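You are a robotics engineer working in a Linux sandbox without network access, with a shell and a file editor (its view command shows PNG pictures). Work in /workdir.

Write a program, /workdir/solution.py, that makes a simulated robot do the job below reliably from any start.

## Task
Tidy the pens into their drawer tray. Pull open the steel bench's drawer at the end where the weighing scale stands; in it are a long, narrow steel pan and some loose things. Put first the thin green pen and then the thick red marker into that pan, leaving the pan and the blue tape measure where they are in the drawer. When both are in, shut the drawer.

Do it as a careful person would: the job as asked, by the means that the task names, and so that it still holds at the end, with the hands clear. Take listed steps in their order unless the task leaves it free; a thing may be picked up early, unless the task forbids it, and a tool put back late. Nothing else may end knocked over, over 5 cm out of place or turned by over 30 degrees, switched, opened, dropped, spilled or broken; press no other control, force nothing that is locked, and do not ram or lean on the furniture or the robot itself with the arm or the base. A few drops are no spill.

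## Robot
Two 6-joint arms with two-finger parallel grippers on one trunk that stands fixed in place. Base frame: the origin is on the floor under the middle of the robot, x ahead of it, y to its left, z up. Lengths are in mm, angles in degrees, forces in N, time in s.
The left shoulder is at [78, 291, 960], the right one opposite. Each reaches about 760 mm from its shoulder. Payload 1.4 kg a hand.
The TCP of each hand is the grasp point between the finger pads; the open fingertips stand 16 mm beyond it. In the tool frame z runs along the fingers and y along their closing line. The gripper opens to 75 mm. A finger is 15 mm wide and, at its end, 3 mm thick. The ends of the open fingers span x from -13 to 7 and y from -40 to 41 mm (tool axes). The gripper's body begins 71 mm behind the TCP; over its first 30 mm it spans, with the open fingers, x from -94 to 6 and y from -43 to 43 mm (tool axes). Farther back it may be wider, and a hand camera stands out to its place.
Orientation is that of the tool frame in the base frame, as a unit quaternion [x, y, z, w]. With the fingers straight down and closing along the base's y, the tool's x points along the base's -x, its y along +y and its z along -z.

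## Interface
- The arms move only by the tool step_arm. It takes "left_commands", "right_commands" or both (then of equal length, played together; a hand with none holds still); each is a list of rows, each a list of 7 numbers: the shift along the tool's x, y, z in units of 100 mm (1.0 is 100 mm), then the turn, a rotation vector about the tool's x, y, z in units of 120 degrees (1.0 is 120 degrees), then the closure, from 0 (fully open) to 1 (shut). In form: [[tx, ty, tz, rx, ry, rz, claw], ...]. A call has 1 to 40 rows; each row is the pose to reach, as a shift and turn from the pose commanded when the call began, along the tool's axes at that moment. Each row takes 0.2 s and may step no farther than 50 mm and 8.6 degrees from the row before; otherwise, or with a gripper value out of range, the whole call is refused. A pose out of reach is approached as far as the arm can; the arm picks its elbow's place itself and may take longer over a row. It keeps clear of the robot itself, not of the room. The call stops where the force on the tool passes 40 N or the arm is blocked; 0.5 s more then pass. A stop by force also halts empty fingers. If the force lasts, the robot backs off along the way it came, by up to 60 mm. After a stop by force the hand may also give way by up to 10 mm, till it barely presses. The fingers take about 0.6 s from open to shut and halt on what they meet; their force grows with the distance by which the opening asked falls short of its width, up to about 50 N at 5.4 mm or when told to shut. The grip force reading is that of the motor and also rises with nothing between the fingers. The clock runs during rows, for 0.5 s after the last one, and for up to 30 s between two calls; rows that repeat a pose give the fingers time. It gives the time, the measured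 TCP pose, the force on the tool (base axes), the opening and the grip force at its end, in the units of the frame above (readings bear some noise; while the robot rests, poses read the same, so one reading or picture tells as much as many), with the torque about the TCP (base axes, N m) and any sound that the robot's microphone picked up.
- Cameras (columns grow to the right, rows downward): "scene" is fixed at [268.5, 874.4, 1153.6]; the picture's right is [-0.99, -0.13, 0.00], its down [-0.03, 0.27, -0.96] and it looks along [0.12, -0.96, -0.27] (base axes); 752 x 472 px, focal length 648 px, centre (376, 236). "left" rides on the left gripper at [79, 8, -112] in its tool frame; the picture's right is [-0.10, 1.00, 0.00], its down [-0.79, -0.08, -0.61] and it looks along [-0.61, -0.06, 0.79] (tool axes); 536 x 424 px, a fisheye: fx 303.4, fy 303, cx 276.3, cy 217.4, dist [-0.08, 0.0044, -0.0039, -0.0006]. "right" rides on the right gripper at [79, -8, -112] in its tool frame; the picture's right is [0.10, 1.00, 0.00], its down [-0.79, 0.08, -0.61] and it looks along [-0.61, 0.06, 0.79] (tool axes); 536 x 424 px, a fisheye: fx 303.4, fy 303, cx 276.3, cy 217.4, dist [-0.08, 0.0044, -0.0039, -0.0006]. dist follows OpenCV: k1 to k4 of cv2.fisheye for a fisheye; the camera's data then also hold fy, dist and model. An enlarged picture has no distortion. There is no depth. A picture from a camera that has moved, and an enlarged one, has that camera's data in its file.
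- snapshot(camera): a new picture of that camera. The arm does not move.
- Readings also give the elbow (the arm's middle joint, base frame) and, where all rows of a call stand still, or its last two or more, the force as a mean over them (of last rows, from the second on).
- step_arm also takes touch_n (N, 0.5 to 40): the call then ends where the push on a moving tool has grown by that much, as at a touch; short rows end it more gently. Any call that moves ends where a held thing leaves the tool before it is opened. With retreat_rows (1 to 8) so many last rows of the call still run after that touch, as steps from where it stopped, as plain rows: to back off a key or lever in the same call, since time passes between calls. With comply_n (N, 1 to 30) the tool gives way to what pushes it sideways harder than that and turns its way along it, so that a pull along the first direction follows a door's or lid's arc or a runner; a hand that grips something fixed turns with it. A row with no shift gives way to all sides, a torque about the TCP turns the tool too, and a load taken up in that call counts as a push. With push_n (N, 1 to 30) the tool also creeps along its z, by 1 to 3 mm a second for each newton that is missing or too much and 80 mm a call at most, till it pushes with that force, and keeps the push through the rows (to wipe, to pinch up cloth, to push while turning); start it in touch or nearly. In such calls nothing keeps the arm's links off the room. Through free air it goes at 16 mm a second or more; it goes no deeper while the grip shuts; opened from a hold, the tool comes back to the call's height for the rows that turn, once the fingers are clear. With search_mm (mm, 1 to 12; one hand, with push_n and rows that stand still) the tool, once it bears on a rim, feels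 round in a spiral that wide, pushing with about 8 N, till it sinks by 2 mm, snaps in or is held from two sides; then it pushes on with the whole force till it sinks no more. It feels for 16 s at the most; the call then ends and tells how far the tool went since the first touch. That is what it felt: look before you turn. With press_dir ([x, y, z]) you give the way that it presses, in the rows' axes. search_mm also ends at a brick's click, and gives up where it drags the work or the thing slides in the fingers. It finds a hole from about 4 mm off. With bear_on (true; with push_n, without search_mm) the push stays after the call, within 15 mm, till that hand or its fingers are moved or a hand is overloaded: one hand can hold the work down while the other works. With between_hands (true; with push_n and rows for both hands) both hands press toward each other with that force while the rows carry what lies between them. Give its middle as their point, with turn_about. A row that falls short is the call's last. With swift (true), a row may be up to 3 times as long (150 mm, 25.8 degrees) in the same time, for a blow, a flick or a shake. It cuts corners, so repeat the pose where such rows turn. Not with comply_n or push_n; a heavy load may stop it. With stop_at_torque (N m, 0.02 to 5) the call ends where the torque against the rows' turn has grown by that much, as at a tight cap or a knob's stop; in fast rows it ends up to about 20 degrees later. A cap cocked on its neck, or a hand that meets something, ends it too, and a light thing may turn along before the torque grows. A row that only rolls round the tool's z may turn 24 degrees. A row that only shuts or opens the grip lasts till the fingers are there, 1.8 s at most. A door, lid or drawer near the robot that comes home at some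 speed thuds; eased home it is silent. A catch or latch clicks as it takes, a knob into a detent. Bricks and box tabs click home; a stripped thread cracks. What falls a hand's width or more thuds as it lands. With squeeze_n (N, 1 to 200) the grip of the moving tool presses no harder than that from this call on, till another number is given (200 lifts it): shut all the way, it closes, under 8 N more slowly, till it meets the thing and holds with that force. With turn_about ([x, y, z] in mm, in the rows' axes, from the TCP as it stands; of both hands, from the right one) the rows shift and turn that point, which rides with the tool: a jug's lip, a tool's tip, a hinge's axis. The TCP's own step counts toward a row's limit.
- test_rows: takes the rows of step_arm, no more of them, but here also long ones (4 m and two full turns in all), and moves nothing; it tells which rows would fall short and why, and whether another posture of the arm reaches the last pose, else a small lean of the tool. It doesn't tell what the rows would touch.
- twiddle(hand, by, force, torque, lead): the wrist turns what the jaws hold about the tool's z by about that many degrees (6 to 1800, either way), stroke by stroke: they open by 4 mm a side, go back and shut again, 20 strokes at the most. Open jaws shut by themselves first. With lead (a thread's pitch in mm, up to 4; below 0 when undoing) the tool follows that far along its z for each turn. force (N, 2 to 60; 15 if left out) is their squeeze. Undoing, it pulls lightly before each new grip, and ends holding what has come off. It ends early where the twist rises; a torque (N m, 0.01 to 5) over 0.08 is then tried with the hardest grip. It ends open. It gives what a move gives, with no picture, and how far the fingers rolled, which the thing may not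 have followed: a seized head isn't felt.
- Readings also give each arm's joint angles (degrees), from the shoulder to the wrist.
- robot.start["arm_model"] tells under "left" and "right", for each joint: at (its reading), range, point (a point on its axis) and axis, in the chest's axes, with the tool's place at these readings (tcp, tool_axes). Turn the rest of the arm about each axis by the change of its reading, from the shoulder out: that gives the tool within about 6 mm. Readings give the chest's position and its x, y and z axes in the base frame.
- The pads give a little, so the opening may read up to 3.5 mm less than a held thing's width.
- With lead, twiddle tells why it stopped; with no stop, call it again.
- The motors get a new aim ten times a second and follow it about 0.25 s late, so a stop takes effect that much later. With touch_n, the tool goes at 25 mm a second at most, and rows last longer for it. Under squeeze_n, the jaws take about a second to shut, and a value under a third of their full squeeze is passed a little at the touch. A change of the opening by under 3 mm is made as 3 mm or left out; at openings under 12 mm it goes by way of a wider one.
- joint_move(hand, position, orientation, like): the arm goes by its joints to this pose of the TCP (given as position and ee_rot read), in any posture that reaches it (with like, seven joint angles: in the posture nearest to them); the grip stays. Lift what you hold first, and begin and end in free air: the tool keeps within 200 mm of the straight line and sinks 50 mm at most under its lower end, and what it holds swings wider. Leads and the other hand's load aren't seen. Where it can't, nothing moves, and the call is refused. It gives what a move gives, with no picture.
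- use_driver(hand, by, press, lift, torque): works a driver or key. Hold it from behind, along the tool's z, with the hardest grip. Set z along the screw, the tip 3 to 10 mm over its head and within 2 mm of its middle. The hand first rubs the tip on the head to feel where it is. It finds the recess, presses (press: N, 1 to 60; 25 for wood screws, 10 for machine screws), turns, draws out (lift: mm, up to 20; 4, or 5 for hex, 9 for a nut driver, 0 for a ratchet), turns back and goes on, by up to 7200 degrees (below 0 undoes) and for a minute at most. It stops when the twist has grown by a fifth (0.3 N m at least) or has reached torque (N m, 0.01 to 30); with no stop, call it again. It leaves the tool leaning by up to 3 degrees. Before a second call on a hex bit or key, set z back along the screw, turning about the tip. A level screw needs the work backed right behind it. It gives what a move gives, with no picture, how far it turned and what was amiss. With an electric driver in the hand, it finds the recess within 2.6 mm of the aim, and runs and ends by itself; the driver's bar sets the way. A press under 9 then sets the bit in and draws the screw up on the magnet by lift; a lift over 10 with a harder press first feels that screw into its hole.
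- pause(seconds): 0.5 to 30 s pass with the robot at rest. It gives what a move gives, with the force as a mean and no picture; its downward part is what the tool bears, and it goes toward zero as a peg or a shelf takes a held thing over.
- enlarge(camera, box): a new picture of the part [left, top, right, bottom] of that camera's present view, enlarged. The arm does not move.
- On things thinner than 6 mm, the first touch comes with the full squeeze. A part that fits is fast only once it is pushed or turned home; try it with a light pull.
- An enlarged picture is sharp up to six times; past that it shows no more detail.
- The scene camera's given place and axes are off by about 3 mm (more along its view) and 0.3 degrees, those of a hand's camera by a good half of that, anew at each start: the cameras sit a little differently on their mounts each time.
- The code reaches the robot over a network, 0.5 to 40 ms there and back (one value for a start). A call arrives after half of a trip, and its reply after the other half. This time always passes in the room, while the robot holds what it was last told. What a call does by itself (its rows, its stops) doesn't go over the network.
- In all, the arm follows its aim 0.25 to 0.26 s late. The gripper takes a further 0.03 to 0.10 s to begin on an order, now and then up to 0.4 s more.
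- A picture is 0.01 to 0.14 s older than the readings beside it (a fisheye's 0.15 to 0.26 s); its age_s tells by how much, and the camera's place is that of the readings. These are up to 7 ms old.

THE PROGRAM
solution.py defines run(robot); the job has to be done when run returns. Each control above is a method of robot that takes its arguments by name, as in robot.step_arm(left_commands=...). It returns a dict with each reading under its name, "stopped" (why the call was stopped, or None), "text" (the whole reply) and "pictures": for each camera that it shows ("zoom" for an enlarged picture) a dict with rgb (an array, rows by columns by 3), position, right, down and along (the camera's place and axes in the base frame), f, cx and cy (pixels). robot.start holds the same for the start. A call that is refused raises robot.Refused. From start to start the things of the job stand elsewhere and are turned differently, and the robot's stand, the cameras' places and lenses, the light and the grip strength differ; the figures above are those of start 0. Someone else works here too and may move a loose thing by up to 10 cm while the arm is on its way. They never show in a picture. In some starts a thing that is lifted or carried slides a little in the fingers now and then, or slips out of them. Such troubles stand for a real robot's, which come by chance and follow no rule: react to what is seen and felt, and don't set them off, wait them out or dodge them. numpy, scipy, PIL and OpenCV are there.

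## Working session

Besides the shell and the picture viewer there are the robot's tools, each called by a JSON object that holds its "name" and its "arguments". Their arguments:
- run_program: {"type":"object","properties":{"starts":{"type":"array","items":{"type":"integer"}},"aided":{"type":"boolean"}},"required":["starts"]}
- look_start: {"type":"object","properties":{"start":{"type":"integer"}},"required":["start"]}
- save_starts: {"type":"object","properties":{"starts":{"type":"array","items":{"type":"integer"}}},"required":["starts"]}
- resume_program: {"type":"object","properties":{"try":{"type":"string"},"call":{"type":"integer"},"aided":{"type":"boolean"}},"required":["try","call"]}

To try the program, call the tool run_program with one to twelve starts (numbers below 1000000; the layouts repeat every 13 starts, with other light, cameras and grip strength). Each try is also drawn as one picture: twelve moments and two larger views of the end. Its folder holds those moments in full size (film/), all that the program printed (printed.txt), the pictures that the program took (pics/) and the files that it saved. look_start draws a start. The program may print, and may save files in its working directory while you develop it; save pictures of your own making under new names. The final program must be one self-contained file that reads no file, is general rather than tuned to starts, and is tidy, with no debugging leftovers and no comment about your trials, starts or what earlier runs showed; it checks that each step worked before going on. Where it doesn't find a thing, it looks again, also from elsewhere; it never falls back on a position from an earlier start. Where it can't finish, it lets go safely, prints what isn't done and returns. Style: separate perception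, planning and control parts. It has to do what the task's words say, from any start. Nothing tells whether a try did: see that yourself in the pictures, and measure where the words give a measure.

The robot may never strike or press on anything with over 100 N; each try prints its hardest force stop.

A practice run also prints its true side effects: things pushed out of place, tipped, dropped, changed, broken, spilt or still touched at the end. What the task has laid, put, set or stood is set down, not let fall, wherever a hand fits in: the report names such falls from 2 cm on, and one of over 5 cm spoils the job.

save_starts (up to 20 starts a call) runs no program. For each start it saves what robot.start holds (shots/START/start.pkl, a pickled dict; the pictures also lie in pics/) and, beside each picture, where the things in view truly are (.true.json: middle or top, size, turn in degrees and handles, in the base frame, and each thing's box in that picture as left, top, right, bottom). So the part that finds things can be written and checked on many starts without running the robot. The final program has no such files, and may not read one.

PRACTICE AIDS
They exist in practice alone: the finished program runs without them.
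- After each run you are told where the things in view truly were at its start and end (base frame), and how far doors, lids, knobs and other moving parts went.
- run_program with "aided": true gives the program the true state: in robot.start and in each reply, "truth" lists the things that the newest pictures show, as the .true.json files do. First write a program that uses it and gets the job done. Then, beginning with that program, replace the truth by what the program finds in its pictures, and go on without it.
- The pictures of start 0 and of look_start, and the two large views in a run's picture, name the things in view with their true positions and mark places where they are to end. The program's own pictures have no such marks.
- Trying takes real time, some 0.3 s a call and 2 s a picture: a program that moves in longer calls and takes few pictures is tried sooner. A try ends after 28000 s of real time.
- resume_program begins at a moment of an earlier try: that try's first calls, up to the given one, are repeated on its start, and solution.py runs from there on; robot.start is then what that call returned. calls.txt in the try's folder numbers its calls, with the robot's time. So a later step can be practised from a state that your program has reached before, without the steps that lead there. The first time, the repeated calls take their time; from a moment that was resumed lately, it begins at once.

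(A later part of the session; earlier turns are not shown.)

```bash
cd /workdir && cut -c1-190 runs/008_start0/printed.txt
```

```text
  1   move left t 3 to [-350.  430.  990.] miss [-2.6 -0.3 -0.8  0.1  0.1  0.3] F [-2.1 -2.1 -1.5] gap 75.0
  2   gap right 0 -> 0.0 force 39
  4   move right t 7 to [-147.5  -70.   915. ] miss [ 0.7 -0.7  5.2  0.7 -0.2 -0.1] F [ 0.5 -0.4  2.3] gap 0.0
    drawer [633.2 -10.4] true [626.0, 0.0, 790.0]
  6   gap right 44 -> 43.5 force 0
  7   move right t 21 to [-82.  -40.  858.8] miss [-2.8 -0.5 -1.7 -0.4  0.6  0.1] F [-3.4 -2.8  1. ] gap 43.5
  8 look right sc 34 0.72 0.70 op -0.2 (true 0.0) yaw 0.1 err [-0.9  0.3  6.6  3.3 -2.6 -1.1] at [-84.3 -45.4 857.8]
  9   move right t 23 to [-36.  -40.  820.2] miss [ 0.5  2.5  2.7 -0.1 -0.5 -0.1] F [-2.4 -1.3  1.7] gap 43.5
 10 look right sc 48 0.77 0.78 op -0.1 (true 0.0) yaw 0.1 err [-2.1  1.1  6.9  3.4 -2.9 -0.8] at [-37.5 -36.  823.2]
 11   move right t 26 to [  2.3 -40.  788.1] miss [ 0.4 -0.2  1.9  0.2 -0.6 -0.2] F [-6.4 -4.2  0.7] gap 43.5
 12 look right sc 38 0.73 0.77 op -0.0 (true 0.0) yaw 0.1 err [ 0.5  0.1  3.5  3.1 -3.1 -1. ] at [  6.1 -42.1 786.6]
 13   move right t 27 to [  2.3 -40.  788.1] miss [ 1.1 -1.8 -4.6 -0.4  0.3 -0. ] F [-4.9 -2.8  1.6] gap 43.5
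 14   gap right 0 -> 11.4 force 49
 16   move right t 35 to [-238.3  -40.8  785.6] miss [23.  -3.5  1.7 -0.3 -1.   0.3] F [16.9  1.6 -2. ] gap 11.4
 17   move right t 36 to [-192.4  -44.3  787.3] miss [-22.2  -0.   -0.9  -0.4   0.8  -0.4] F [-0.1 -4.1 -0.3] gap 11.4
 18   gap right 44 -> 44.4 force 0
 19 look right sc 47 0.72 0.80 op 221.7 (true 223.4) yaw 0.1 err [-1.   1.9  2.4  4.3 -2.4 -0.4] at [  3.  -43.1 783.3]
 20   gap right 44 -> 44.4 force 0
 21   move right t 41 to [  1.  -40.  787.2] miss [-1.4  4.   2.5  0.7  0.   0.5] F [-2.2 -1.6  0.2] gap 44.4
 22 look right sc 37 0.66 0.67 op 219.5 (true 223.4) yaw 0.1 err [ 3.4  2.8 -6.5  4.1 -2.8 -1.2] at [  2.  -35.  780.7]
 23   move right t 43 to [  1.  -40.  787.2] miss [-0.7 -0.4 -6.2 -0.5  0.6 -0.4] F [-0.6  0.  -1.5] gap 44.4
 24   gap right 0 -> 11.4 force 50
 25   move right t 48 to [-151.8  -39.8  782. ] miss [38.5 -2.7  3.4 -1.  -6.6  0.2] F [16.4 -0.8 -3. ] gap 11.6
 26   move right t 50 to [-83.3 -42.5 785.4] miss [-28.8   1.3  -1.    0.4   3.6   0.1] F [ 1.2 -3.2  0.3] gap 11.4
 27   gap right 44 -> 44.4 force 0
 28 look right sc 25 0.65 0.52 op 335.5 (true 340.9) yaw 0.1 err [ 2.1  3.1 -8.   4.9 -1.5 -0.7] at [ -8.2 -41.7 778.8]
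 29   gap right 44 -> 44.4 force 0
 30   move right t 55 to [  1.  -40.  787.2] miss [-4.4  0.5 -1.4  0.1  1.  -0.2] F [-0.3 -1.1 -0.2] gap 44.4
 31 look right sc 35 0.68 0.55 op 335.4 (true 340.9) yaw 0.2 err [ 1.8  3.4 -8.5  4.9 -1.4 -0.8] at [ -4.  -39.  785.3]
 32   move right t 56 to [  1.  -40.  787.2] miss [-0.4  1.6 -0.1 -0.   0.2 -0.2] F [-0.4  0.2 -0.6] gap 44.4
 33   gap right 0 -> 11.7 force 50
 34   move right t 59 to [-39.6 -38.7 787.9] miss [38.4 -0.6  0.2 -0.4 -6.1  0.3] F [17.4  2.  -3.5] gap 11.7
 35   move right t 61 to [ 28.7 -39.3 788.1] miss [-28.3   1.1  -0.1   0.3   2.9   0. ] F [ 0.4 -3.  -0.1] gap 11.7
 36   gap right 44 -> 43.9 force 0
 37 look right sc 33 0.58 0.49 op 339.5 (true 341.0) yaw 0.2 err [-1.6  4.1 -9.5  4.7 -2.  -1.1] at [ -6.2 -38.3 785.2]
 38   gap right 44 -> 43.9 force 0
 39   move right t 65 to [  1.  -40.  787.2] miss [-4.3 -2.1 -3.2 -0.2  0.6 -0.2] F [ 0.1  0.1 -2.5] gap 43.9
 40 look right sc 40 0.73 0.63 op 337.6 (true 341.0) yaw 0.2 err [-0.1  4.2 -8.6  4.7 -1.7 -0.9] at [ -3.6 -42.  784.8]
 41   move right t 66 to [  1.  -40.  787.2] miss [-0.2  1.3  0.3  0.2  0.4 -0. ] F [-1.3 -0.6 -1.6] gap 43.9
 42   gap right 0 -> 11.7 force 50
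 43   move right t 70 to [-35.8 -38.9 788.1] miss [34.3 -0.5  0.2 -0.3 -5.5  0.4] F [15.   1.5 -3.3] gap 11.7
 44   move right t 71 to [ 28.5 -39.4 788.3] miss [-27.1   0.7   0.    0.4   3.2  -0.1] F [ 0.9 -2.   0.2] gap 11.7
 45   gap right 44 -> 43.9 force 0
 46 look right sc 35 0.70 0.54 op 336.1 (true 341.0) yaw 0.2 err [ 1.4  4.2 -8.   4.9 -1.6 -0.8] at [ -4.3 -40.3 786.9]
 47   gap right 44 -> 43.9 force 0
 48   move right t 75 to [-16.4 -40.6 819.7] miss [ 0.  -1.8 -2.9 -0.2  0.4 -0.2] F [-0.3 -0.3 -1.7] gap 43.9
 49   move right t 77 to [-16.4 -42.4 896.8] miss [-0.7 -0.9 -1.1  0.   0.   0. ] F [ 0.7 -0.9 -1.7] gap 43.9
Setback: the drawer does not come out
 50   gap right 44 -> 43.9 force 0
 51   move right t 79 to [-36.6 -40.  890.5] miss [ 1.7  5.3  4.2  1.1 -0.  -0. ] F [2.6 3.8 0.2] gap 43.9
 52 look right sc 41 0.72 0.53 op 336.4 (true 341.0) yaw 0.2 err [ -0.7   4.6 -10.4   4.6  -1.7  -1.2] at [-37.2 -33.8 892.4]
 53   move right t 81 to [-16.1 -40.  834.2] miss [-1.5  0.4  6.6  0.4 -0.5 -0. ] F [-1.3 -0.1  1.7] gap 43.9
 54 look right sc 52 0.75 0.52 op 337.0 (true 341.0) yaw 0.2 err [-1.3  5.  -9.2  4.3 -2.2 -1. ] at [-17.9 -38.9 841.9]
 55   move right t 84 to [  1.  -40.  787.2] miss [ 1.   0.5 -0.3 -0.4 -0.8  0.1] F [-0.1  0.2  2.7] gap 43.9
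 56 look right sc 46 0.79 0.74 op 338.3 (true 341.0) yaw 0.2 err [-0.6  3.7 -8.2  4.6 -2.  -0.8] at [  4.2 -41.  787.9]
 57   move right t 85 to [  1.  -40.  787.2] miss [ 0.2 -0.9 -0.8  0.2  0.3  0.1] F [-2.1 -0.3  1.7] gap 43.9
 58   gap right 0 -> 11.9 force 50
 59   move right t 88 to [-39.3 -40.8 786.6] miss [38.  -0.8  0.6 -0.8 -6.2 -0.1] F [16.2  0.9 -1.9] gap 11.7
 60   move right t 90 to [ 28.7 -41.5 787.2] miss [-27.5   1.   -0.2   0.3   3.1  -0.1] F [ 0.3 -2.4  0.9] gap 11.7
 61   gap right 44 -> 43.9 force 0
 62 look right sc 29 0.64 0.51 op 338.2 (true 341.1) yaw 0.2 err [-0.   3.6 -8.2  4.8 -1.7 -0.8] at [ -7.9 -41.7 783.3]
 63   gap right 44 -> 43.9 force 0
 64   move right t 94 to [  1.  -40.  787.2] miss [-4.5 -1.3 -1.8 -0.   0.7 -0.3] F [-1.8 -3.1  0.8] gap 43.9
 65 look right sc 37 0.67 0.58 op 338.0 (true 341.1) yaw 0.2 err [-0.1  3.5 -8.3  4.8 -1.7 -0.8] at [ -3.7 -41.5 785.3]
 66   move right t 96 to [  1.  -40.  787.2] miss [-0.9 -0.4 -0.9 -0.   0.4  0.2] F [-3.  -2.9  1.3] gap 43.9
 67   gap right 0 -> 11.7 force 50
 68   move right t 99 to [-37.3 -38.8 787.6] miss [36.3 -0.6  0.6 -0.6 -5.6  0.2] F [15.   0.4  0.1] gap 11.7
 69   move right t 101 to [ 29.  -39.4 788.2] miss [-27.7   0.9  -0.4   0.3   2.7  -0.1] F [ 0.4 -1.3  1.1] gap 11.7
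 70   gap right 44 -> 43.9 force 0
 71 look right sc 31 0.65 0.52 op 337.7 (true 341.1) yaw 0.2 err [ 0.1  3.4 -8.   4.8 -1.7 -0.8] at [ -5.2 -38.8 785.4]
 72   gap right 44 -> 43.9 force 0
 73   move right t 105 to [  1.  -40.  787.2] miss [-2.6 -1.7 -0.5 -0.2  0.4 -0.2] F [-1.9 -2.1  1.6] gap 43.9
 74 look right sc 43 0.75 0.66 op 338.1 (true 341.1) yaw 0.2 err [-0.2  3.5 -8.3  4.8 -1.7 -0.9] at [ -1.6 -41.5 786.4]
 75   move right t 106 to [  1.  -40.  787.2] miss [-1.7 -0.2 -0.4 -0.2  0.5 -0.4] F [-3.3 -1.8  0. ] gap 43.9
 76   gap right 0 -> 11.7 force 50
 77   move right t 109 to [-38.1 -40.3 787.5] miss [37.  -0.5  0.5 -0.7 -5.7  0.1] F [14.8  0.9 -1.7] gap 11.7
 78   move right t 111 to [ 28.8 -40.8 788. ] miss [-27.6   0.6  -0.4   0.4   2.8  -0.2] F [-1.7 -2.4  1. ] gap 11.7
 79   gap right 44 -> 43.9 force 0
 80 look right sc 32 0.63 0.49 op 337.6 (true 341.2) yaw 0.2 err [-0.   3.7 -8.   4.8 -1.8 -0.8] at [ -7.3 -39.6 784.5]
 81   gap right 44 -> 43.9 force 0
 82   move right t 115 to [  1.  -40.  787.2] miss [-2.5 -1.6 -1.  -0.   0.2 -0.5] F [-1.7 -2.9  0.1] gap 43.9
 83 look right sc 39 0.71 0.62 op 337.6 (true 341.2) yaw 0.2 err [ 0.5  3.4 -8.3  4.8 -1.7 -0.9] at [ -0.7 -42.1 785.8]
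 84   move right t 116 to [  1.  -40.  787.2] miss [-0.5  0.4  0.1  0.   0.2 -0. ] F [-2.1 -2.2  0.4] gap 43.9
 85   gap right 0 -> 11.7 force 50
 86   move right t 120 to [-38.5 -38.9 788. ] miss [37.2 -1.1  0.6 -0.8 -5.9  0.1] F [15.   0.3 -1.2] gap 11.7
 87   move right t 121 to [ 28.7 -40.  788.6] miss [-27.7   0.9  -0.3   0.4   3.    0. ] F [-0.2 -2.6 -0.2] gap 11.7
 88   gap right 44 -> 43.9 force 0
 89 look right sc 30 0.61 0.49 op 337.9 (true 341.2) yaw 0.2 err [ 0.4  3.5 -8.6  4.7 -1.6 -1.1] at [ -6.9 -39.1 785.3]
 90   gap right 44 -> 43.9 force 0
 91   move right t 126 to [-19.  -39.  818.1] miss [-1.1 -4.8 -6.8 -1.3  0.8 -0.3] F [ 0.7 -0.1 -2. ] gap 43.9
 92   move right t 127 to [-20.1 -43.8 891.3] miss [0.3 0.6 0.5 0.1 0.1 0. ] F [ 0.7  0.  -1.8] gap 43.9
Setback: the drawer does not come out
 93   gap right 44 -> 43.9 force 0
 94   move right t 130 to [-36.6 -40.  890.5] miss [ 1.1  3.5  3.   0.9 -0.1  0. ] F [1.3 1.8 0.7] gap 43.9
 95 look right sc 43 0.73 0.54 op 337.0 (true 341.2) yaw 0.2 err [ -1.1   4.1 -10.2   4.5  -1.9  -1.1] at [-38.3 -35.6 892. ]
 96   move right t 132 to [-16.1 -40.  834.2] miss [-1.4  0.8  6.2  0.7 -0.4 -0.2] F [-1.   0.6  1.1] gap 43.9
 97 look right sc 53 0.75 0.52 op 338.8 (true 341.2) yaw 0.3 err [-2.1  4.2 -9.1  4.3 -2.2 -1.1] at [-17.2 -38.9 841.5]
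 98   move right t 134 to [  1.  -40.  787.2] miss [-0.2  1.2 -0.3  0.  -0.2  0.2] F [-0.6  0.5  1.8] gap 43.9
 99 look right sc 45 0.78 0.73 op 339.1 (true 341.2) yaw 0.3 err [-0.9  3.4 -8.4  4.4 -2.1 -0.9] at [  2.6 -39.6 787.6]
100   move right t 136 to [  1.  -40.  787.2] miss [ 0.6 -1.  -1.  -0.2  0.2  0. ] F [-1.6 -1.2  1.6] gap 43.9
101   gap right 0 -> 11.9 force 50
102   move right t 139 to [-38.  -40.8 786.2] miss [37.  -1.   0.5 -0.8 -5.8  0.1] F [15.5  0.3 -1.1] gap 11.9
103   move right t 141 to [ 29.  -41.8 786.7] miss [-27.6   0.8  -0.6   0.4   2.8  -0.2] F [-0.7 -3.2  1.4] gap 11.9
104   gap right 44 -> 43.9 force 0
105 look right sc 32 0.66 0.53 op 339.5 (true 341.3) yaw 0.3 err [-0.6  3.5 -8.   4.7 -1.7 -1. ] at [ -6.8 -42.2 782.9]
106   gap right 44 -> 43.9 force 0
107   move right t 144 to [  1.  -40.  787.2] miss [-3.1 -0.8 -1.7  0.1  0.6 -0.1] F [-2.5 -2.5  0. ] gap 43.9
108 look right sc 37 0.69 0.64 op 339.4 (true 341.3) yaw 0.2 err [-0.6  3.1 -8.2  4.8 -1.7 -0.7] at [ -2.2 -41.2 785.3]
109   move right t 146 to [  1.  -40.  787.2] miss [-0.9  0.2  0.3  0.2  0.3  0. ] F [-1.8 -3.5  0.7] gap 43.9
110   gap right 0 -> 11.7 force 50
111   move right t 149 to [-36.1 -39.9 787.4] miss [35.2 -0.6  0.8 -0.9 -5.6  0. ] F [15.   1.6 -1.3] gap 11.7
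112   move right t 151 to [ 29.1 -40.5 788.2] miss [-27.2   0.6  -0.3   0.4   2.8  -0.1] F [-1.4 -1.7  1. ] gap 11.7
113   gap right 44 -> 43.9 force 0
114 look right sc 29 0.59 0.49 op 337.4 (true 341.3) yaw 0.2 err [ 0.5  3.2 -8.4  4.8 -1.7 -0.8] at [ -6.1 -40.  784.2]
115   gap right 44 -> 43.9 force 0
116   move right t 155 to [  1.  -40.  787.2] miss [-1.8 -0.6  0.2 -0.1  0.4 -0.3] F [-1.5 -2.4  1. ] gap 43.9
117 look right sc 41 0.74 0.65 op 336.4 (true 341.3) yaw 0.2 err [ 1.4  3.2 -8.4  4.8 -1.7 -0.8] at [ -0.6 -40.6 787.4]
118   move right t 156 to [  1.  -40.  787.2] miss [-0.7 -0.1 -0.1  0.1  0.2 -0.2] F [-1.9 -2.2  1.3] gap 43.9
119   gap right 0 -> 11.7 force 50
120   move right t 160 to [-38.6 -39.9 787.7] miss [37.3 -0.7  0.3 -0.6 -6.   0.1] F [15.8  1.2 -1.4] gap 11.7
121   move right t 161 to [ 28.7 -40.6 788. ] miss [-27.6   0.9  -0.4   0.5   2.9  -0. ] F [ 0.  -2.4  0.4] gap 11.7
122   gap right 44 -> 43.9 force 0
123 look right sc 34 0.66 0.53 op 337.0 (true 341.3) yaw 0.2 err [ 1.5  4.1 -9.4  5.  -1.8 -1.1] at [ -6.4 -38.7 783.6]
124   gap right 44 -> 43.9 force 0
125   move right t 165 to [  1.  -40.  787.2] miss [-3.6 -1.7 -3.2 -0.3  0.4 -0.1] F [-2.2 -1.1 -1.1] gap 43.9
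126 look right sc 40 0.73 0.64 op 333.6 (true 341.3) yaw 0.2 err [ 4.3  3.6 -8.3  4.9 -1.5 -0.8] at [ -2.9 -42.3 785.1]
127   move right t 167 to [  1.  -40.  787.2] miss [0.2 1.  0.9 0.1 0.4 0.2] F [-1.7 -2.8 -0.1] gap 43.9
128   gap right 0 -> 11.7 force 50
129   move right t 170 to [-38.7 -39.1 788.9] miss [37.2 -0.3  0.  -0.6 -5.8  0.3] F [16.6  0.8 -2. ] gap 11.7
130   move right t 172 to [ 28.5 -39.4 788.9] miss [-28.    0.9  -0.3   0.4   3.   -0. ] F [ 0.9 -2.4 -0.1] gap 11.7
131   gap right 44 -> 43.9 force 0
132 look right sc 30 0.61 0.50 op 332.2 (true 341.4) yaw 0.2 err [ 4.8  3.6 -7.9  4.7 -1.8 -0.8] at [ -7.8 -39.5 785.8]
133   gap right 44 -> 43.9 force 0
134   move right t 176 to [-20.  -39.5 818.5] miss [-0.8 -3.9 -4.1 -0.7  0.6 -0.4] F [ 1.1  1.1 -3.1] gap 43.9
135   move right t 178 to [-20.9 -43.4 894.4] miss [ 0.5 -0.1 -0.2 -0.   0.2  0.2] F [ 0.7  0.2 -0.8] gap 43.9
Setback: the drawer does not come out
136   gap right 44 -> 43.9 force 0
137   move right t 180 to [-36.6 -40.  890.5] miss [ 0.5  2.4  2.3  0.4 -0.1 -0.1] F [1.5 3.2 1. ] gap 43.9
138 look right sc 43 0.73 0.55 op 335.8 (true 341.4) yaw 0.3 err [  0.2   4.2 -10.3   4.3  -2.   -1.3] at [-37.7 -36.8 890.5]
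139   move right t 182 to [-16.1 -40.  834.2] miss [-1.3  3.6  6.5  0.8 -1.  -0. ] F [-1.2  0.7  2. ] gap 43.9
140 look right sc 51 0.76 0.53 op 334.9 (true 341.4) yaw 0.3 err [ 1.1  5.  -9.   4.3 -2.1 -0.9] at [-17.2 -35.5 841.9]
141   move right t 185 to [  1.  -40.  787.2] miss [ 0.2 -0.3  0.1 -0.1 -0.   0.2] F [-1.   0.7  2.6] gap 43.9
142 look right sc 46 0.78 0.75 op 336.4 (true 341.4) yaw 0.3 err [ 1.6  3.6 -8.2  4.6 -1.9 -0.9] at [  3.4 -41.8 788.1]
143   move right t 186 to [  1.  -40.  787.2] miss [-0.6 -2.  -2.1 -0.1  0.6  0. ] F [-0.1 -3.1  1.9] gap 43.9
144   gap right 0 -> 11.7 force 50
145   move right t 189 to [-43.5 -42.4 784.2] miss [38.5 -1.7  0.  -1.  -6.6 -0.3] F [17.5  0.4 -3. ] gap 11.6
146   move right t 191 to [ 25.  -44.  784.2] miss [-28.3   1.1  -0.9   0.5   3.2   0. ] F [ 0.7 -2.4 -0.1] gap 11.6
147   gap right 44 -> 44.5 force 0
148 look right sc 29 0.65 0.53 op 343.4 (true 347.0) yaw 0.3 err [ 1.4  2.6 -8.5  5.  -1.4 -1.1] at [ -5.5 -42.6 779.8]
149   gap right 44 -> 44.5 force 0
150   move right t 195 to [-17.1 -42.7 812.8] miss [-2.  -5.3 -5.8 -1.2  0.9 -0.1] F [ 0.5 -1.4 -2.4] gap 44.5
151   move right t 197 to [-19.2 -48.  887. ] miss [ 0.3 -0.8  0.6  0.   0.   0. ] F [ 1. -1. -2.] gap 44.5
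152   gap right 75 -> 74.5 force 0
153   move right t 202 to [ 151. -130.  908.] miss [-0.4  1.4  5.7  0.7 -0.7  0.1] F [-6.6 -2.8 -2. ] gap 74.5
154 look right sc 24 0.49 0.00 op 341.9 (true 347.0) yaw 0.3 err [-2.9  2.9 -1.5  2.3 -4.4 -1.8] at [ 143.9 -128.1  920.7]
      pan 28 0.67 [143.5 -87.2  90.1] true [ 164. -100.  -90.]
155   gap right 0 -> 0.0 force 38
156   move right t 208 to [ 162.7 -149.7  903. ] miss [-0.3  0.5 -0.1 -0.3  0.  -0.5] F [-10.4  -2.9  -3.1] gap 0.0
157 look right sc 57 0.83 0.57 op 355.7 (true 347.0) yaw 0.3 err [  9.4  -3.3 -10.8   1.5  -3.8  -2. ] at [ 188.5 -155.6  893.6]
      pan 42 0.56 [164.2 -97.7  90.1] true [ 164. -100.  -90.]
      green pen 0.90 seen 1.00 [195.5 146.9  65.2] true [213. 129.  65.]
      red marker 0.27 seen 0.53 [ 94.1 131.3 -59.9] true [119. 113. -65.] unsure
      green pen 0.60 seen 0.63 [214.7 134.5  64.3] true [213. 129.  65.]
      red marker 0.21 seen 0.42 [117.2 120.5 -64.5] true [119. 113. -65.] unsure
158   move right t 214 to [ -20.8 -422.8  979.2] miss [ 1.7 -1.7 -7.   0.4  1.1  0. ] F [-0.1 -0.8 -1.6] gap 0.0
159   gap left 75 -> 75.0 force 0
160   move left t 218 to [151. 130. 943.] miss [ 1.5 -0.6  4.4 -0.7 -0.8 -0.4] F [-7.3  2.5 -2.5] gap 75.0
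161 look left sc 67 0.82 0.41 op 349.9 (true 347.0) yaw 0.3 err [ 1.2  1.1  3.4  1.9  4.8 -0.9] at [148.7 130.9 950.8]
      pan 51 0.77 [ 164.3 -100.    90. ] true [ 164. -100.  -90.]
      green pen 0.94 seen 1.00 [211.9 129.9  65.3] true [213. 129.  65.]
      red marker 0.93 seen 1.00 [119.8 112.8 -65.9] true [119. 113. -65.]
    plan left green pen pen [211.9 129.9  65.3] along -14 z [ 19.   6. -98.] gap 37 margins [55.3 31.  29.  24.5]
162   gap left 37 -> 37.1 force 0
163   move left t 228 to [206.6 115.7 848. ] miss [-0.8  1.   4.2 -0.1  0.2 -0.3] F [-0.3 -0.5  2.2] gap 37.1
164 look left sc 24 0.77 0.00 op 350.3 (true 347.0) yaw 0.3 err [-0.3  0.3 -4.5  1.6  4.6 -0.8] at [204.3 116.1 844.3]
      green pen 0.97 seen 1.00 [210.6 130.8  65.3] true [213. 129.  65.]
165   move left t 230 to [205.5 117.7 781. ] miss [ 1.  -0.1 -0.2 -0.1 -0.   0.2] F [0.  0.1 2.1] gap 37.1
166 look left sc 17 0.90 0.00 op 349.3 (true 347.0) yaw 0.3 err [ 0.7  0.7 -4.5  1.5  5.  -0.3] at [207.1 118.  780.8]
      green pen 0.97 seen 1.00 [211.4 131.8  64.8] true [213. 129.  65.]
167   move left t 232 to [206.2 118.8 773. ] miss [-1.2  0.6 -0.9  0.4  0.1  0.7] F [-2.6  1.3  1.2] gap 37.1
168   move left t 233 to [206.2 118.8 773. ] miss [-1.8  0.9 -2.4  0.4  0.3  0.1] F [-4.   1.9  0.6] gap 37.1
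169   move left t 234 to [206.3 119.1 749. ] miss [ 2.1 -0.8  2.7  0.1 -0.4 -0.2] F [1.1 0.5 1. ] gap 37.1
170   gap left 0 -> 8.8 force 29
171   move left t 239 to [206.1 117.7 848. ] miss [ -4.    2.9 -14.7   0.7   1.5  -0.5] F [-0.4  0.  -2.3] gap 8.8
    plan left green pen pen [183.9 -95.2 -91.6] along -14 z [ 19.   6. -98.] gap 21 margins [22.1 27.8 30.9 18.1]
173   move left t 247 to [165.2 -66.9 851.3] miss [ 3.8  1.1  3.1  0.4 -0.2  1. ] F [ 2.4 -1.9 -1.5] gap 8.8
174 look left sc 33 0.86 0.00 op 357.0 (true 347.0) yaw 0.2 err [ 6.8 10.6 -9.9  4.1  2.5  0.3] at [182.8 -55.5 849.1]
      pan 31 0.62 [ 164.6 -101.5   91. ] true [ 164. -100.  -90.]
      red marker 0.00 seen 0.00 [119.7 112.8 -65.9] true [119. 113. -65.]
175   move left t 251 to [176.4 -78.3 784.3] miss [ 2.6 -2.5 14.2 -1.1 -1.3 -0.5] F [-0.4  1.1  0.8] gap 8.8
176   move left t 252 to [176.4 -78.3 784.3] miss [-0.9 -0.5  0.1  0.  -0.2 -0.5] F [-3.6  4.5  1. ] gap 8.8
177   move left t 254 to [181.2 -82.5 754.3] miss [-1.8 -0.1  1.1  0.2  0.2  0.1] F [-2.6  3.8  1.3] gap 8.8
178   gap left 21 -> 20.7 force 0
179   move left t 258 to [165.1 -68.1 851.3] miss [ -1.2   3.5 -19.5   1.3   1.3   0.4] F [ 0.6 -2.1 -2.1] gap 20.7
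180 look left sc 29 0.87 0.00 op 359.1 (true 347.0) yaw 0.2 err [ 5.9  9.3 -9.9  4.3  2.7  0.2] at [165.4 -65.8 831.9]
      green pen 0.95 seen 1.00 [ 182.  -100.6  -90.1] true [180. -95. -91.]
      red marker 0.00 seen 0.00 [119.7 112.8 -65.9] true [119. 113. -65.] unsure
    plan left red marker pen [119.8 112.8 -65.9] along 3 z [ 13. -25. -96.] gap 43 margins [34.8 13.7 28.3 27.4]
181   gap left 43 -> 42.8 force 0
182   move left t 265 to [140.2 132.3 849.7] miss [ 0.2 -1.4  2.5 -0.4 -0.1  0.2] F [ 5.6 -2.9 -0.4] gap 42.8
183 look left sc 35 0.91 0.00 op 353.3 (true 347.0) yaw 0.2 err [ 2.9  5.1 -3.   1.4  4.3 -0.7] at [131.9 127.1 859.1]
      red marker 0.93 seen 1.00 [120.4 114.  -65.7] true [119. 113. -65.]
184   move left t 268 to [128.9 118.8 782.7] miss [ 2.5 -2.7  9.4 -1.2 -0.6 -0.1] F [-1.2  1.1  1.2] gap 42.8
185 look left sc 28 0.83 0.00 op 352.2 (true 347.0) yaw 0.2 err [ 2.7  4.6 -3.1  2.1  4.1 -1. ] at [130.3 115.6 792. ]
      red marker 0.94 seen 1.00 [120.2 112.5 -66.5] true [119. 113. -65.]
186   move left t 270 to [127.3 115.5 774.7] miss [-1.   0.9 -0.6  0.1  0.1  0.1] F [-2.5  2.4  2.1] gap 42.8
187   move left t 271 to [123.7 111.1 750.7] miss [ 2.4 -0.9  2.3 -0.1 -0.4 -0.2] F [1.7 1.  4.5] gap 42.7
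188   gap left 0 -> 16.0 force 23
189   move left t 276 to [140.5 132.  849.7] miss [ -5.1  -0.3 -12.2   1.    1.3  -0. ] F [-1.  -0.6 -2.3] gap 16.0
    plan left red marker pen [152.7 -86.3 -92.1] along 3 z [ 13. -25. -96.] gap 28 margins [11.5 15.7 18.2 12.8]
190   move left t 280 to [146.1 -67.2 857.5] miss [ 1.9  1.9 13.7 -0.9 -0.5  0.7] F [-5.1  5.8 -0.6] gap 16.0
191 look left sc 29 0.83 0.00 op 353.3 (true 347.0) yaw 0.1 err [ 9.1  6.4 -7.8  3.8  3.3  0.1] at [157.  -62.9 866.4]
      pan 24 0.77 [ 165.5 -104.1   91.3] true [ 164. -100.  -90.]
      green pen 0.93 seen 1.00 [ 182.  -102.   -89.8] true [180. -95. -91.]
192   move left t 283 to [151.  -84.4 790.5] miss [ 4.7  0.2  3.6 -0.1 -0.8 -0.4] F [-0.8  1.3  1.5] gap 16.0
193   move left t 285 to [151.  -84.4 790.5] miss [ 0.7 -1.4  0.1 -0.1 -0.4 -0.5] F [0.5 0.1 1.2] gap 16.0
194   move left t 286 to [152.7 -90.5 760.5] miss [-2.6  3.6  1.1  0.8  0.5  0.2] F [-4.3  6.8  1.6] gap 16.0
195   gap left 28 -> 28.1 force 0
196   move left t 290 to [147.  -69.9 857.5] miss [ -4.3  -0.5 -17.6   1.2   1.1   0.6] F [-3.2  1.3 -2.6] gap 28.1
197 look left sc 27 0.76 0.00 op 352.6 (true 347.0) yaw 0.1 err [ 8.1  6.2 -9.6  4.   2.8 -0.2] at [141.  -70.6 838.1]
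      green pen 0.95 seen 1.00 [ 182.5 -101.5  -89.7] true [180. -95. -91.]
      red marker 0.85 seen 1.00 [150.5 -84.9 -90.7] true [149. -78. -92.]
198   move left t 296 to [-19.2 448.  980.4] miss [ 3.8  2.5 -2.1 -1.  -0.7 -0.6] F [-2.7 -1.3 -2.3] gap 28.1
199   gap right 0 -> 0.0 force 38
200   move right t 302 to [-19.4 -40.  892.9] miss [-2.6 -3.5  3.7 -0.2  0.1 -0.3] F [ 0.3 -4.1 -0.8] gap 0.0
201 look right sc 39 0.73 0.36 op 345.1 (true 347.0) yaw 0.1 err [-8.9  3.6 -9.   4.4 -1.6 -1.3] at [-50.5 -33.2 901.3]
202   move right t 305 to [ 13.5 -40.  831.1] miss [ 2.8  7.   5.2  1.  -0.7  0.6] F [-1.9  1.1  2.7] gap 0.0
203   move right t 306 to [ 13.5 -40.  831.1] miss [-0.2 -0.1 -1.3 -0.3 -0.2  0.3] F [-1.9  0.4  1.2] gap 0.0
205   move right t 315 to [353.5 -40.  826.9] miss [-46.5  -1.4 -32.9  -6.1   9.5   0.9] F [-22.2  -4.2   6. ] gap 0.0
206 look right sc 41 0.73 0.42 op 64.3 (true 64.7) yaw 0.2 err [ 0.1 -4.5 -1.9  3.2 -1.3 -0.3] at [ 35.7 -50.8 801. ]
   ! 207 None [('right hand out of reach, approached as far as the arm can', 'row 14 (row 14: the arm is stretched; short by 3.0 mm and 0.0 degrees)')]
207   move right t 318 to [ 87.7 -40.  826.9] miss [ -3.7  -3.8 -13.5  -8.8  10.8   1.2] F [-20.6   1.    8.6] gap 0.0
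   ! 208 None [('right hand out of reach, approached as far as the arm can', 'row 2 (row 2: the arm is stretched; short by 4.0 mm and 0.0 degrees)')]
208   move right t 319 to [ 34.4 -40.  826.9] miss [  1.5  -3.7 -13.4  -8.8  10.6   1.4] F [-18.9   1.7   9.3] gap 0.0
   ! 209 None [('right hand out of reach, approached as far as the arm can', 'row 3 (row 3: the arm is stretched; short by 4.0 mm and 0.0 degrees)')]
209   move right t 320 to [ 34.4 -40.  826.9] miss [  1.1  -5.  -13.9  -8.9  11.2   1.4] F [-18.1   3.7   9.6] gap 0.0
210   move right t 323 to [-44. -45. 828.] miss [ 51.4 -12.2  -8.8   6.5 -10.   -0. ] F [ 4.7  3.  -0.8] gap 0.0
211 look right sc 34 0.78 0.57 op 2.8 (true -0.0) yaw 0.3 err [-4.1 -5.6  4.8  3.  -2.7 -0.4] at [-11.3 -58.6 825.9]
213   move right t 329 to [-383.4 -423.9  994.8] miss [-5.4  3.  -0.5  0.3 -1.  -0.4] F [-2.8  3.2 -2.3] gap 0.0
Done.
```

View /workdir/runs/008_start0/film.png

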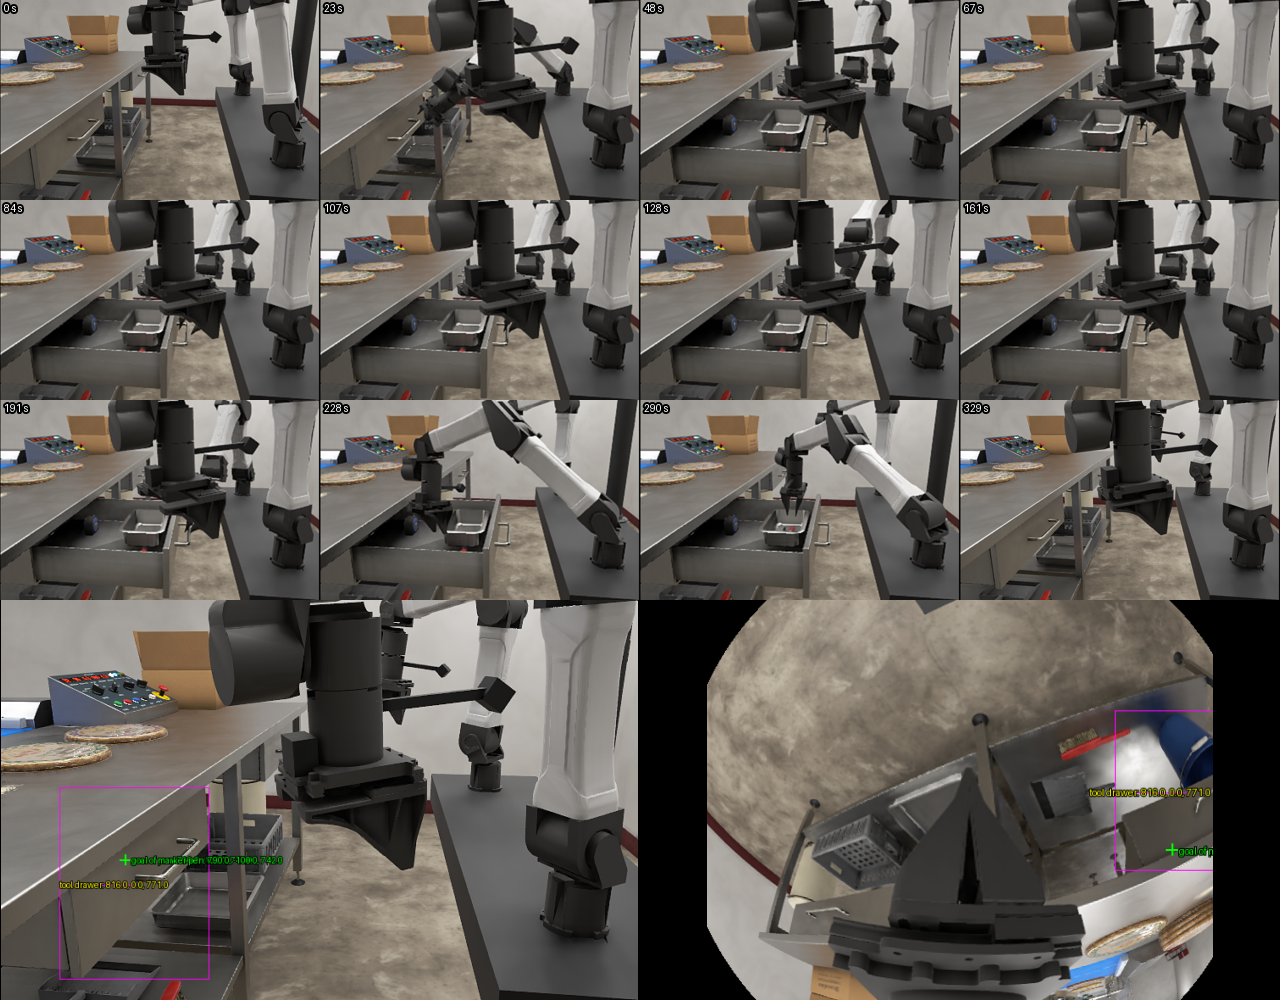

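```bash
cd /workdir && wc -l src/*.py dev/tail.py && cat dev/build.sh && cat src/a_head.py src/b_model.py
```

```text
  142 src/a_head.py
  135 src/b_model.py
  317 src/c_view.py
  318 src/d_filter.py
  287 src/e_plan.py
  108 src/f_control.py
  300 src/g_job.py
   53 dev/tail.py
 1660 total
#!/bin/sh
cd /workdir; if [ "$1" = final ]; then cat src/*.py > solution.py; else cat src/*.py dev/tail.py > solution.py; fi
python -c "import ast;ast.parse(open('solution.py').read())" && wc -l solution.py
"""Open the bench drawer, lay the green pen and then the red marker in its pan, shut the drawer.

Lengths are in mm and angles in degrees. The work is done in the drawer's frame: its origin is on
the room's floor under the middle of the handle, x points into the bench, y to the left and z up.
The hands' readings are some degrees off, so every picture is first matched to the drawer's edges,
which tells where the hand truly is.
"""
from copy import deepcopy
from dataclasses import dataclass, field
from functools import lru_cache
from itertools import product

import cv2
import numpy as np
from scipy import ndimage
from scipy.spatial.transform import Rotation as Rot

AHEAD, LEFT, UP = np.eye(3)
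SIDES = {"left": 1, "right": -1}


class Setback(Exception):
    """A step did not work; it may be tried again."""


# ======================================================================================
# Geometry
# ======================================================================================

def unit(v):
    v = np.asarray(v, float)
    return v / np.maximum(np.linalg.norm(v, axis=-1, keepdims=True), 1e-9)


def turn(axis, degrees):
    """Rotation matrices about one axis, for one angle or an array of angles."""
    return Rot.from_rotvec(np.multiply.outer(np.radians(degrees), unit(axis))).as_matrix()


def spin(vector):
    """Rotation matrix of a rotation vector in degrees."""
    return Rot.from_rotvec(vector, degrees=True).as_matrix()


def rotation_vector(matrix):
    return Rot.from_matrix(matrix).as_rotvec(degrees=True)


def transposed(matrices):
    return np.swapaxes(matrices, -1, -2)


def rotated(matrices, vectors):
    return np.einsum("...ij,...j->...i", matrices, vectors)


def heading(degrees):
    """Level unit vectors at these angles from the x axis."""
    angle = np.radians(degrees)
    return np.stack([np.cos(angle), np.sin(angle), np.zeros_like(angle)], axis=-1)


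def wrap(degrees):
    return (degrees + 180.0) % 360.0 - 180.0


def grid(*values):
    """All combinations of the given values, one to a row."""
    return np.stack(np.meshgrid(*values, indexing="ij"), axis=-1).reshape(-1, len(values)).astype(float)


def ramp(value, low, high):
    return np.clip((value - low) / (high - low), 0.0, 1.0)


def corner_distance(first, second):
    """Signed distance from the corner where both of two signed distances are negative."""
    return np.hypot(np.maximum(first, 0), np.maximum(second, 0)) + np.minimum(np.maximum(first, second), 0)


def outline_distance(points, half_sizes, radius=0.0):
    """Signed level distance from a rectangle with rounded corners about the origin."""
    return corner_distance(np.abs(points[..., 0]) - half_sizes[0] + radius,
                           np.abs(points[..., 1]) - half_sizes[1] + radius) - radius


@dataclass
class Pose:
    """A place and the axes there, as the columns of a matrix; or arrays of both."""
    at: np.ndarray
    axes: np.ndarray

    def __getitem__(self, index):
        return Pose(self.at[index], self.axes[index])

    def place(self, points):
        at = self.at if self.at.ndim == 1 else self.at[:, None]
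        return at + np.asarray(points, float) @ transposed(self.axes)

    def local(self, points):
        return (np.asarray(points, float) - self.at) @ self.axes

    def times(self, other):
        return Pose(self.at + rotated(self.axes, other.at), self.axes @ other.axes)

    def inverse(self):
        return Pose(-rotated(transposed(self.axes), self.at), transposed(self.axes))

    def shifted(self, shift):
        return Pose(self.at + shift, self.axes)

    def nudged(self, change):
        """This pose after a shift (three numbers) and a turn about its own place (three more)."""
        return Pose(self.at + change[..., :3], spin(change[..., 3:6]) @ self.axes)

    def change_to(self, other):
        return np.concatenate([other.at - self.at, rotation_vector(other.axes @ transposed(self.axes))], axis=-1)


def level_pose(x, y, z, yaw):
    return Pose(np.stack(np.broadcast_arrays(x, y, z), axis=-1).astype(float), turn(UP, yaw))


def pose_of(places, height):
    """Level poses from their x, y and yaw."""
    return level_pose(places[..., 0], places[..., 1], height, places[..., 2])


def place_of(pose):
    return np.r_[pose.at[:2], np.degrees(np.arctan2(pose.axes[1, 0], pose.axes[0, 0]))]


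def is_near(first, second, distance, degrees):
    change = first.change_to(second)
    return np.linalg.norm(change[:3]) < distance and np.linalg.norm(change[3:]) < degrees


def straight(start, goal, count=200):
    """Poses at even steps from one pose to another."""
    return start.nudged(np.outer(np.linspace(0, 1, count), start.change_to(goal)))


# ======================================================================================
# Shapes of the furniture, the things and the hand
# ======================================================================================

HANDLE_HEIGHT, HANDLE_HALF, HANDLE_RADIUS = 790.0, 90.0, 6.0
PANEL_FRONT, PANEL_BACK, PANEL_HALF, PANEL_BOTTOM, PANEL_TOP = 43.0, 58.0, 270.0, 718.5, 858.5
WALL_FRONT, WALL_HALF, WALL_TOP, WALL_BACK, FLOOR, FILLET = 61.0, 244.0, 833.5, 540.0, 735.0, 2.0
BENCH_FRONT, BENCH_UNDERSIDE, BENCH_TOP = 25.5, 863.5, 897.0

PAN_OUTSIDE, PAN_MOUTH, PAN_BOTTOM = (133.0, 81.0), (117.7, 66.0), (106.0, 56.0)
PAN_RIM, PAN_FLOOR, PAN_CORNER = 798.0, 736.5, 20.0
TAPE_RADIUS, TAPE_HEIGHT = 42.0, 70.0

FINGERTIP, FULL_GAP = 16.0, 75.0
FINGERS_DOWN = np.diag([-1.0, 1.0, -1.0])
CAMERA_IN_TOOL = np.array([79.0, 0.0, -112.0])
FINGER_OUTLINE = np.array([  # x, z and thickness round a finger plate, in tool axes
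    [7, 16, 3], [-8, 16, 3], [-28, -3, 6], [-48, -21, 13], [-62, -31, 17], [-78, -38, 21],
    [-94, -42, 24], [-94, -63, 24], [-44, -63, 24], [6, -63, 24], [6, -50, 24], [6, -27, 15],
    [7, -5, 6]], float)


@dataclass(frozen=True)
class Kind:
    """A pen as a rod along its own x; stretches of it are given from its middle."""
    name: str
    half_length: float
    radius: float
    channel: int          # of its colour in an RGB picture
    vivid: tuple          # log colour ratios between which a pixel comes to count as coloured
    coloured: tuple       # (from, to, weight) of each coloured stretch
    plain: tuple          # (from, to) of each stretch without that colour
    black: tuple          # (from, to) of each black stretch
    grip_range: tuple     # where no clip is in the fingers' way


PEN = Kind("green pen", 71.0, 4.8, 1, (0.08, 0.24), ((-61, -15, 1), (-9, 20, 1)),
           ((-76, -61), (20, 45)), ((22, 52),), (-14, 30))
MARKER = Kind("red marker", 68.0, 8.7, 0, (0.2, 0.55), ((-68.5, -61.5, 4), (21, 68, 1)),
              ((-80, -68.5), (-61.5, -40), (-5, 21), (68, 82)), (), (-32, 14))
PENS = (PEN, MARKER)


def solid_boxes(opening):
    """The drawer's sheets and the bench top, each as its lower and its upper corner."""
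    return np.array([
        [[PANEL_FRONT, -PANEL_HALF, PANEL_BOTTOM], [PANEL_BACK, PANEL_HALF, PANEL_TOP]],
        [[PANEL_BACK, -WALL_HALF, FLOOR - 2], [WALL_FRONT, WALL_HALF, WALL_TOP]],
        [[PANEL_BACK, WALL_HALF, FLOOR - 2], [WALL_BACK, WALL_HALF + 1, WALL_TOP]],
        [[PANEL_BACK, -WALL_HALF - 1, FLOOR - 2], [WALL_BACK, -WALL_HALF, WALL_TOP]],
        [[PANEL_BACK, -WALL_HALF, FLOOR - 2], [WALL_BACK, WALL_HALF, FLOOR]],
        [[opening + BENCH_FRONT, -1500, BENCH_UNDERSIDE], [opening + 700, 600, BENCH_TOP]]])


@dataclass
class Line:
    """A straight feature: a "step" in brightness, a thin bright "ridge", or the middle of a shiny "rod"."""
    start: tuple
    end: tuple
    look: str = "step"
    bright: np.ndarray = field(default_factory=lambda: np.zeros(3))   # the brighter side of a step, if known
    of_bench: bool = False


def furniture_lines(opening, eye):
    def across(x, half, z, **details):
        return Line((x, -half, z), (x, half, z), **details)

    in_light = float(opening > 40)
    lines = [across(opening + BENCH_FRONT, 400, BENCH_TOP, bright=UP + AHEAD, of_bench=True),
             across(opening + BENCH_FRONT, 400, BENCH_UNDERSIDE, bright=UP, of_bench=True),
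             across(PANEL_FRONT, PANEL_HALF, PANEL_TOP, bright=in_light * AHEAD),
             across(PANEL_FRONT, PANEL_HALF, PANEL_BOTTOM),
             across(WALL_FRONT, WALL_HALF - 5, WALL_TOP, look="ridge"),
             across(WALL_FRONT + FILLET, WALL_HALF - 5, FLOOR, bright=AHEAD),
             across(0, HANDLE_HALF - 12, HANDLE_HEIGHT, look="rod")]
    if in_light:
        lines.append(across(PANEL_BACK, PANEL_HALF, PANEL_TOP, bright=-AHEAD))
    for side in (1, -1):
        end, wall, leg = side * PANEL_HALF, side * WALL_HALF, side * HANDLE_HALF
        inwards = -side * LEFT * (side * eye[1] < WALL_HALF)
        foot = wall + side * FILLET + 2 * FILLET * inwards[1]
        lines += [Line((PANEL_FRONT, end, PANEL_BOTTOM), (PANEL_FRONT, end, PANEL_TOP)),
                  Line((PANEL_FRONT, end, PANEL_TOP), (PANEL_BACK, end, PANEL_TOP), bright=-side * LEFT),
                  Line((WALL_FRONT + 5, wall, WALL_TOP), (WALL_FRONT + opening, wall, WALL_TOP), look="ridge"),
                  Line((WALL_FRONT + 5, foot, FLOOR), (WALL_FRONT + opening, foot, FLOOR), bright=inwards),
                  Line((10, leg, HANDLE_HEIGHT), (PANEL_FRONT - 3, leg, HANDLE_HEIGHT), look="rod")]
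    return lines


def pan_lines():
    """The straight parts of the outer and inner edge of the pan's rim, in the pan's frame."""
    long, short = np.array(PAN_MOUTH) - PAN_CORNER
    lines = []
    for (length, width), rim in ((PAN_OUTSIDE, -1), (PAN_MOUTH, 1)):
        for side in (1, -1):
            lines += [Line((-long, side * width, PAN_RIM), (long, side * width, PAN_RIM), bright=rim * side * LEFT),
                      Line((side * length, -short, PAN_RIM), (side * length, short, PAN_RIM), bright=rim * side * AHEAD)]
    return lines


def finger_points(gap, side):
    x, z, thickness = FINGER_OUTLINE.T
    inner = np.column_stack([x, np.full_like(x, side * gap / 2), z])
    return np.vstack([inner, inner + np.outer(side * thickness, LEFT)])


def hand_balls():
    """Balls that stake out the shut hand: centres in tool axes, radii, and how far each goes per mm of gap."""
    def outline(corners, step):
        return np.vstack([np.linspace(a, b, int(np.linalg.norm(b - a) / step) + 1, endpoint=False)
                          for a, b in zip(corners, np.roll(corners, -1, axis=0))])

    parts = [(outline(finger_points(0, side)[len(FINGER_OUTLINE):], 18), 0, side) for side in (1, -1)]
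    rail = np.array([[6, 43, 0], [6, -43, 0], [-94, -43, 0], [-94, 43, 0]], float)
    parts += [(outline(rail + z * UP, 30), 0, 0) for z in (-66, -82)]
    parts += [(np.linspace([-44, 0, -100], [-44, 0, -190], 4), 37, 0),
              (np.linspace([10, 0, -125], [55, 0, -125], 3), 14, 0),
              (np.array([[85, 0, -120]]), 25, 0)]
    return (np.vstack([centres for centres, _, _ in parts]),
            np.concatenate([np.full(len(centres), float(radius)) for centres, radius, _ in parts]),
            np.vstack([np.tile(side * LEFT / 2, (len(centres), 1)) for centres, _, side in parts]))


@dataclass
class Contents:
    """What is known to be in the drawer. A pen's pose has its x along it, the pan's along its length."""
    pan: Pose = None
    tape: np.ndarray = None
    pens: dict = field(default_factory=dict)

    def lies_in_pan(self, pen):
        return bool(outline_distance(self.pan.local(pen.at), PAN_MOUTH, PAN_CORNER) < 0)
```

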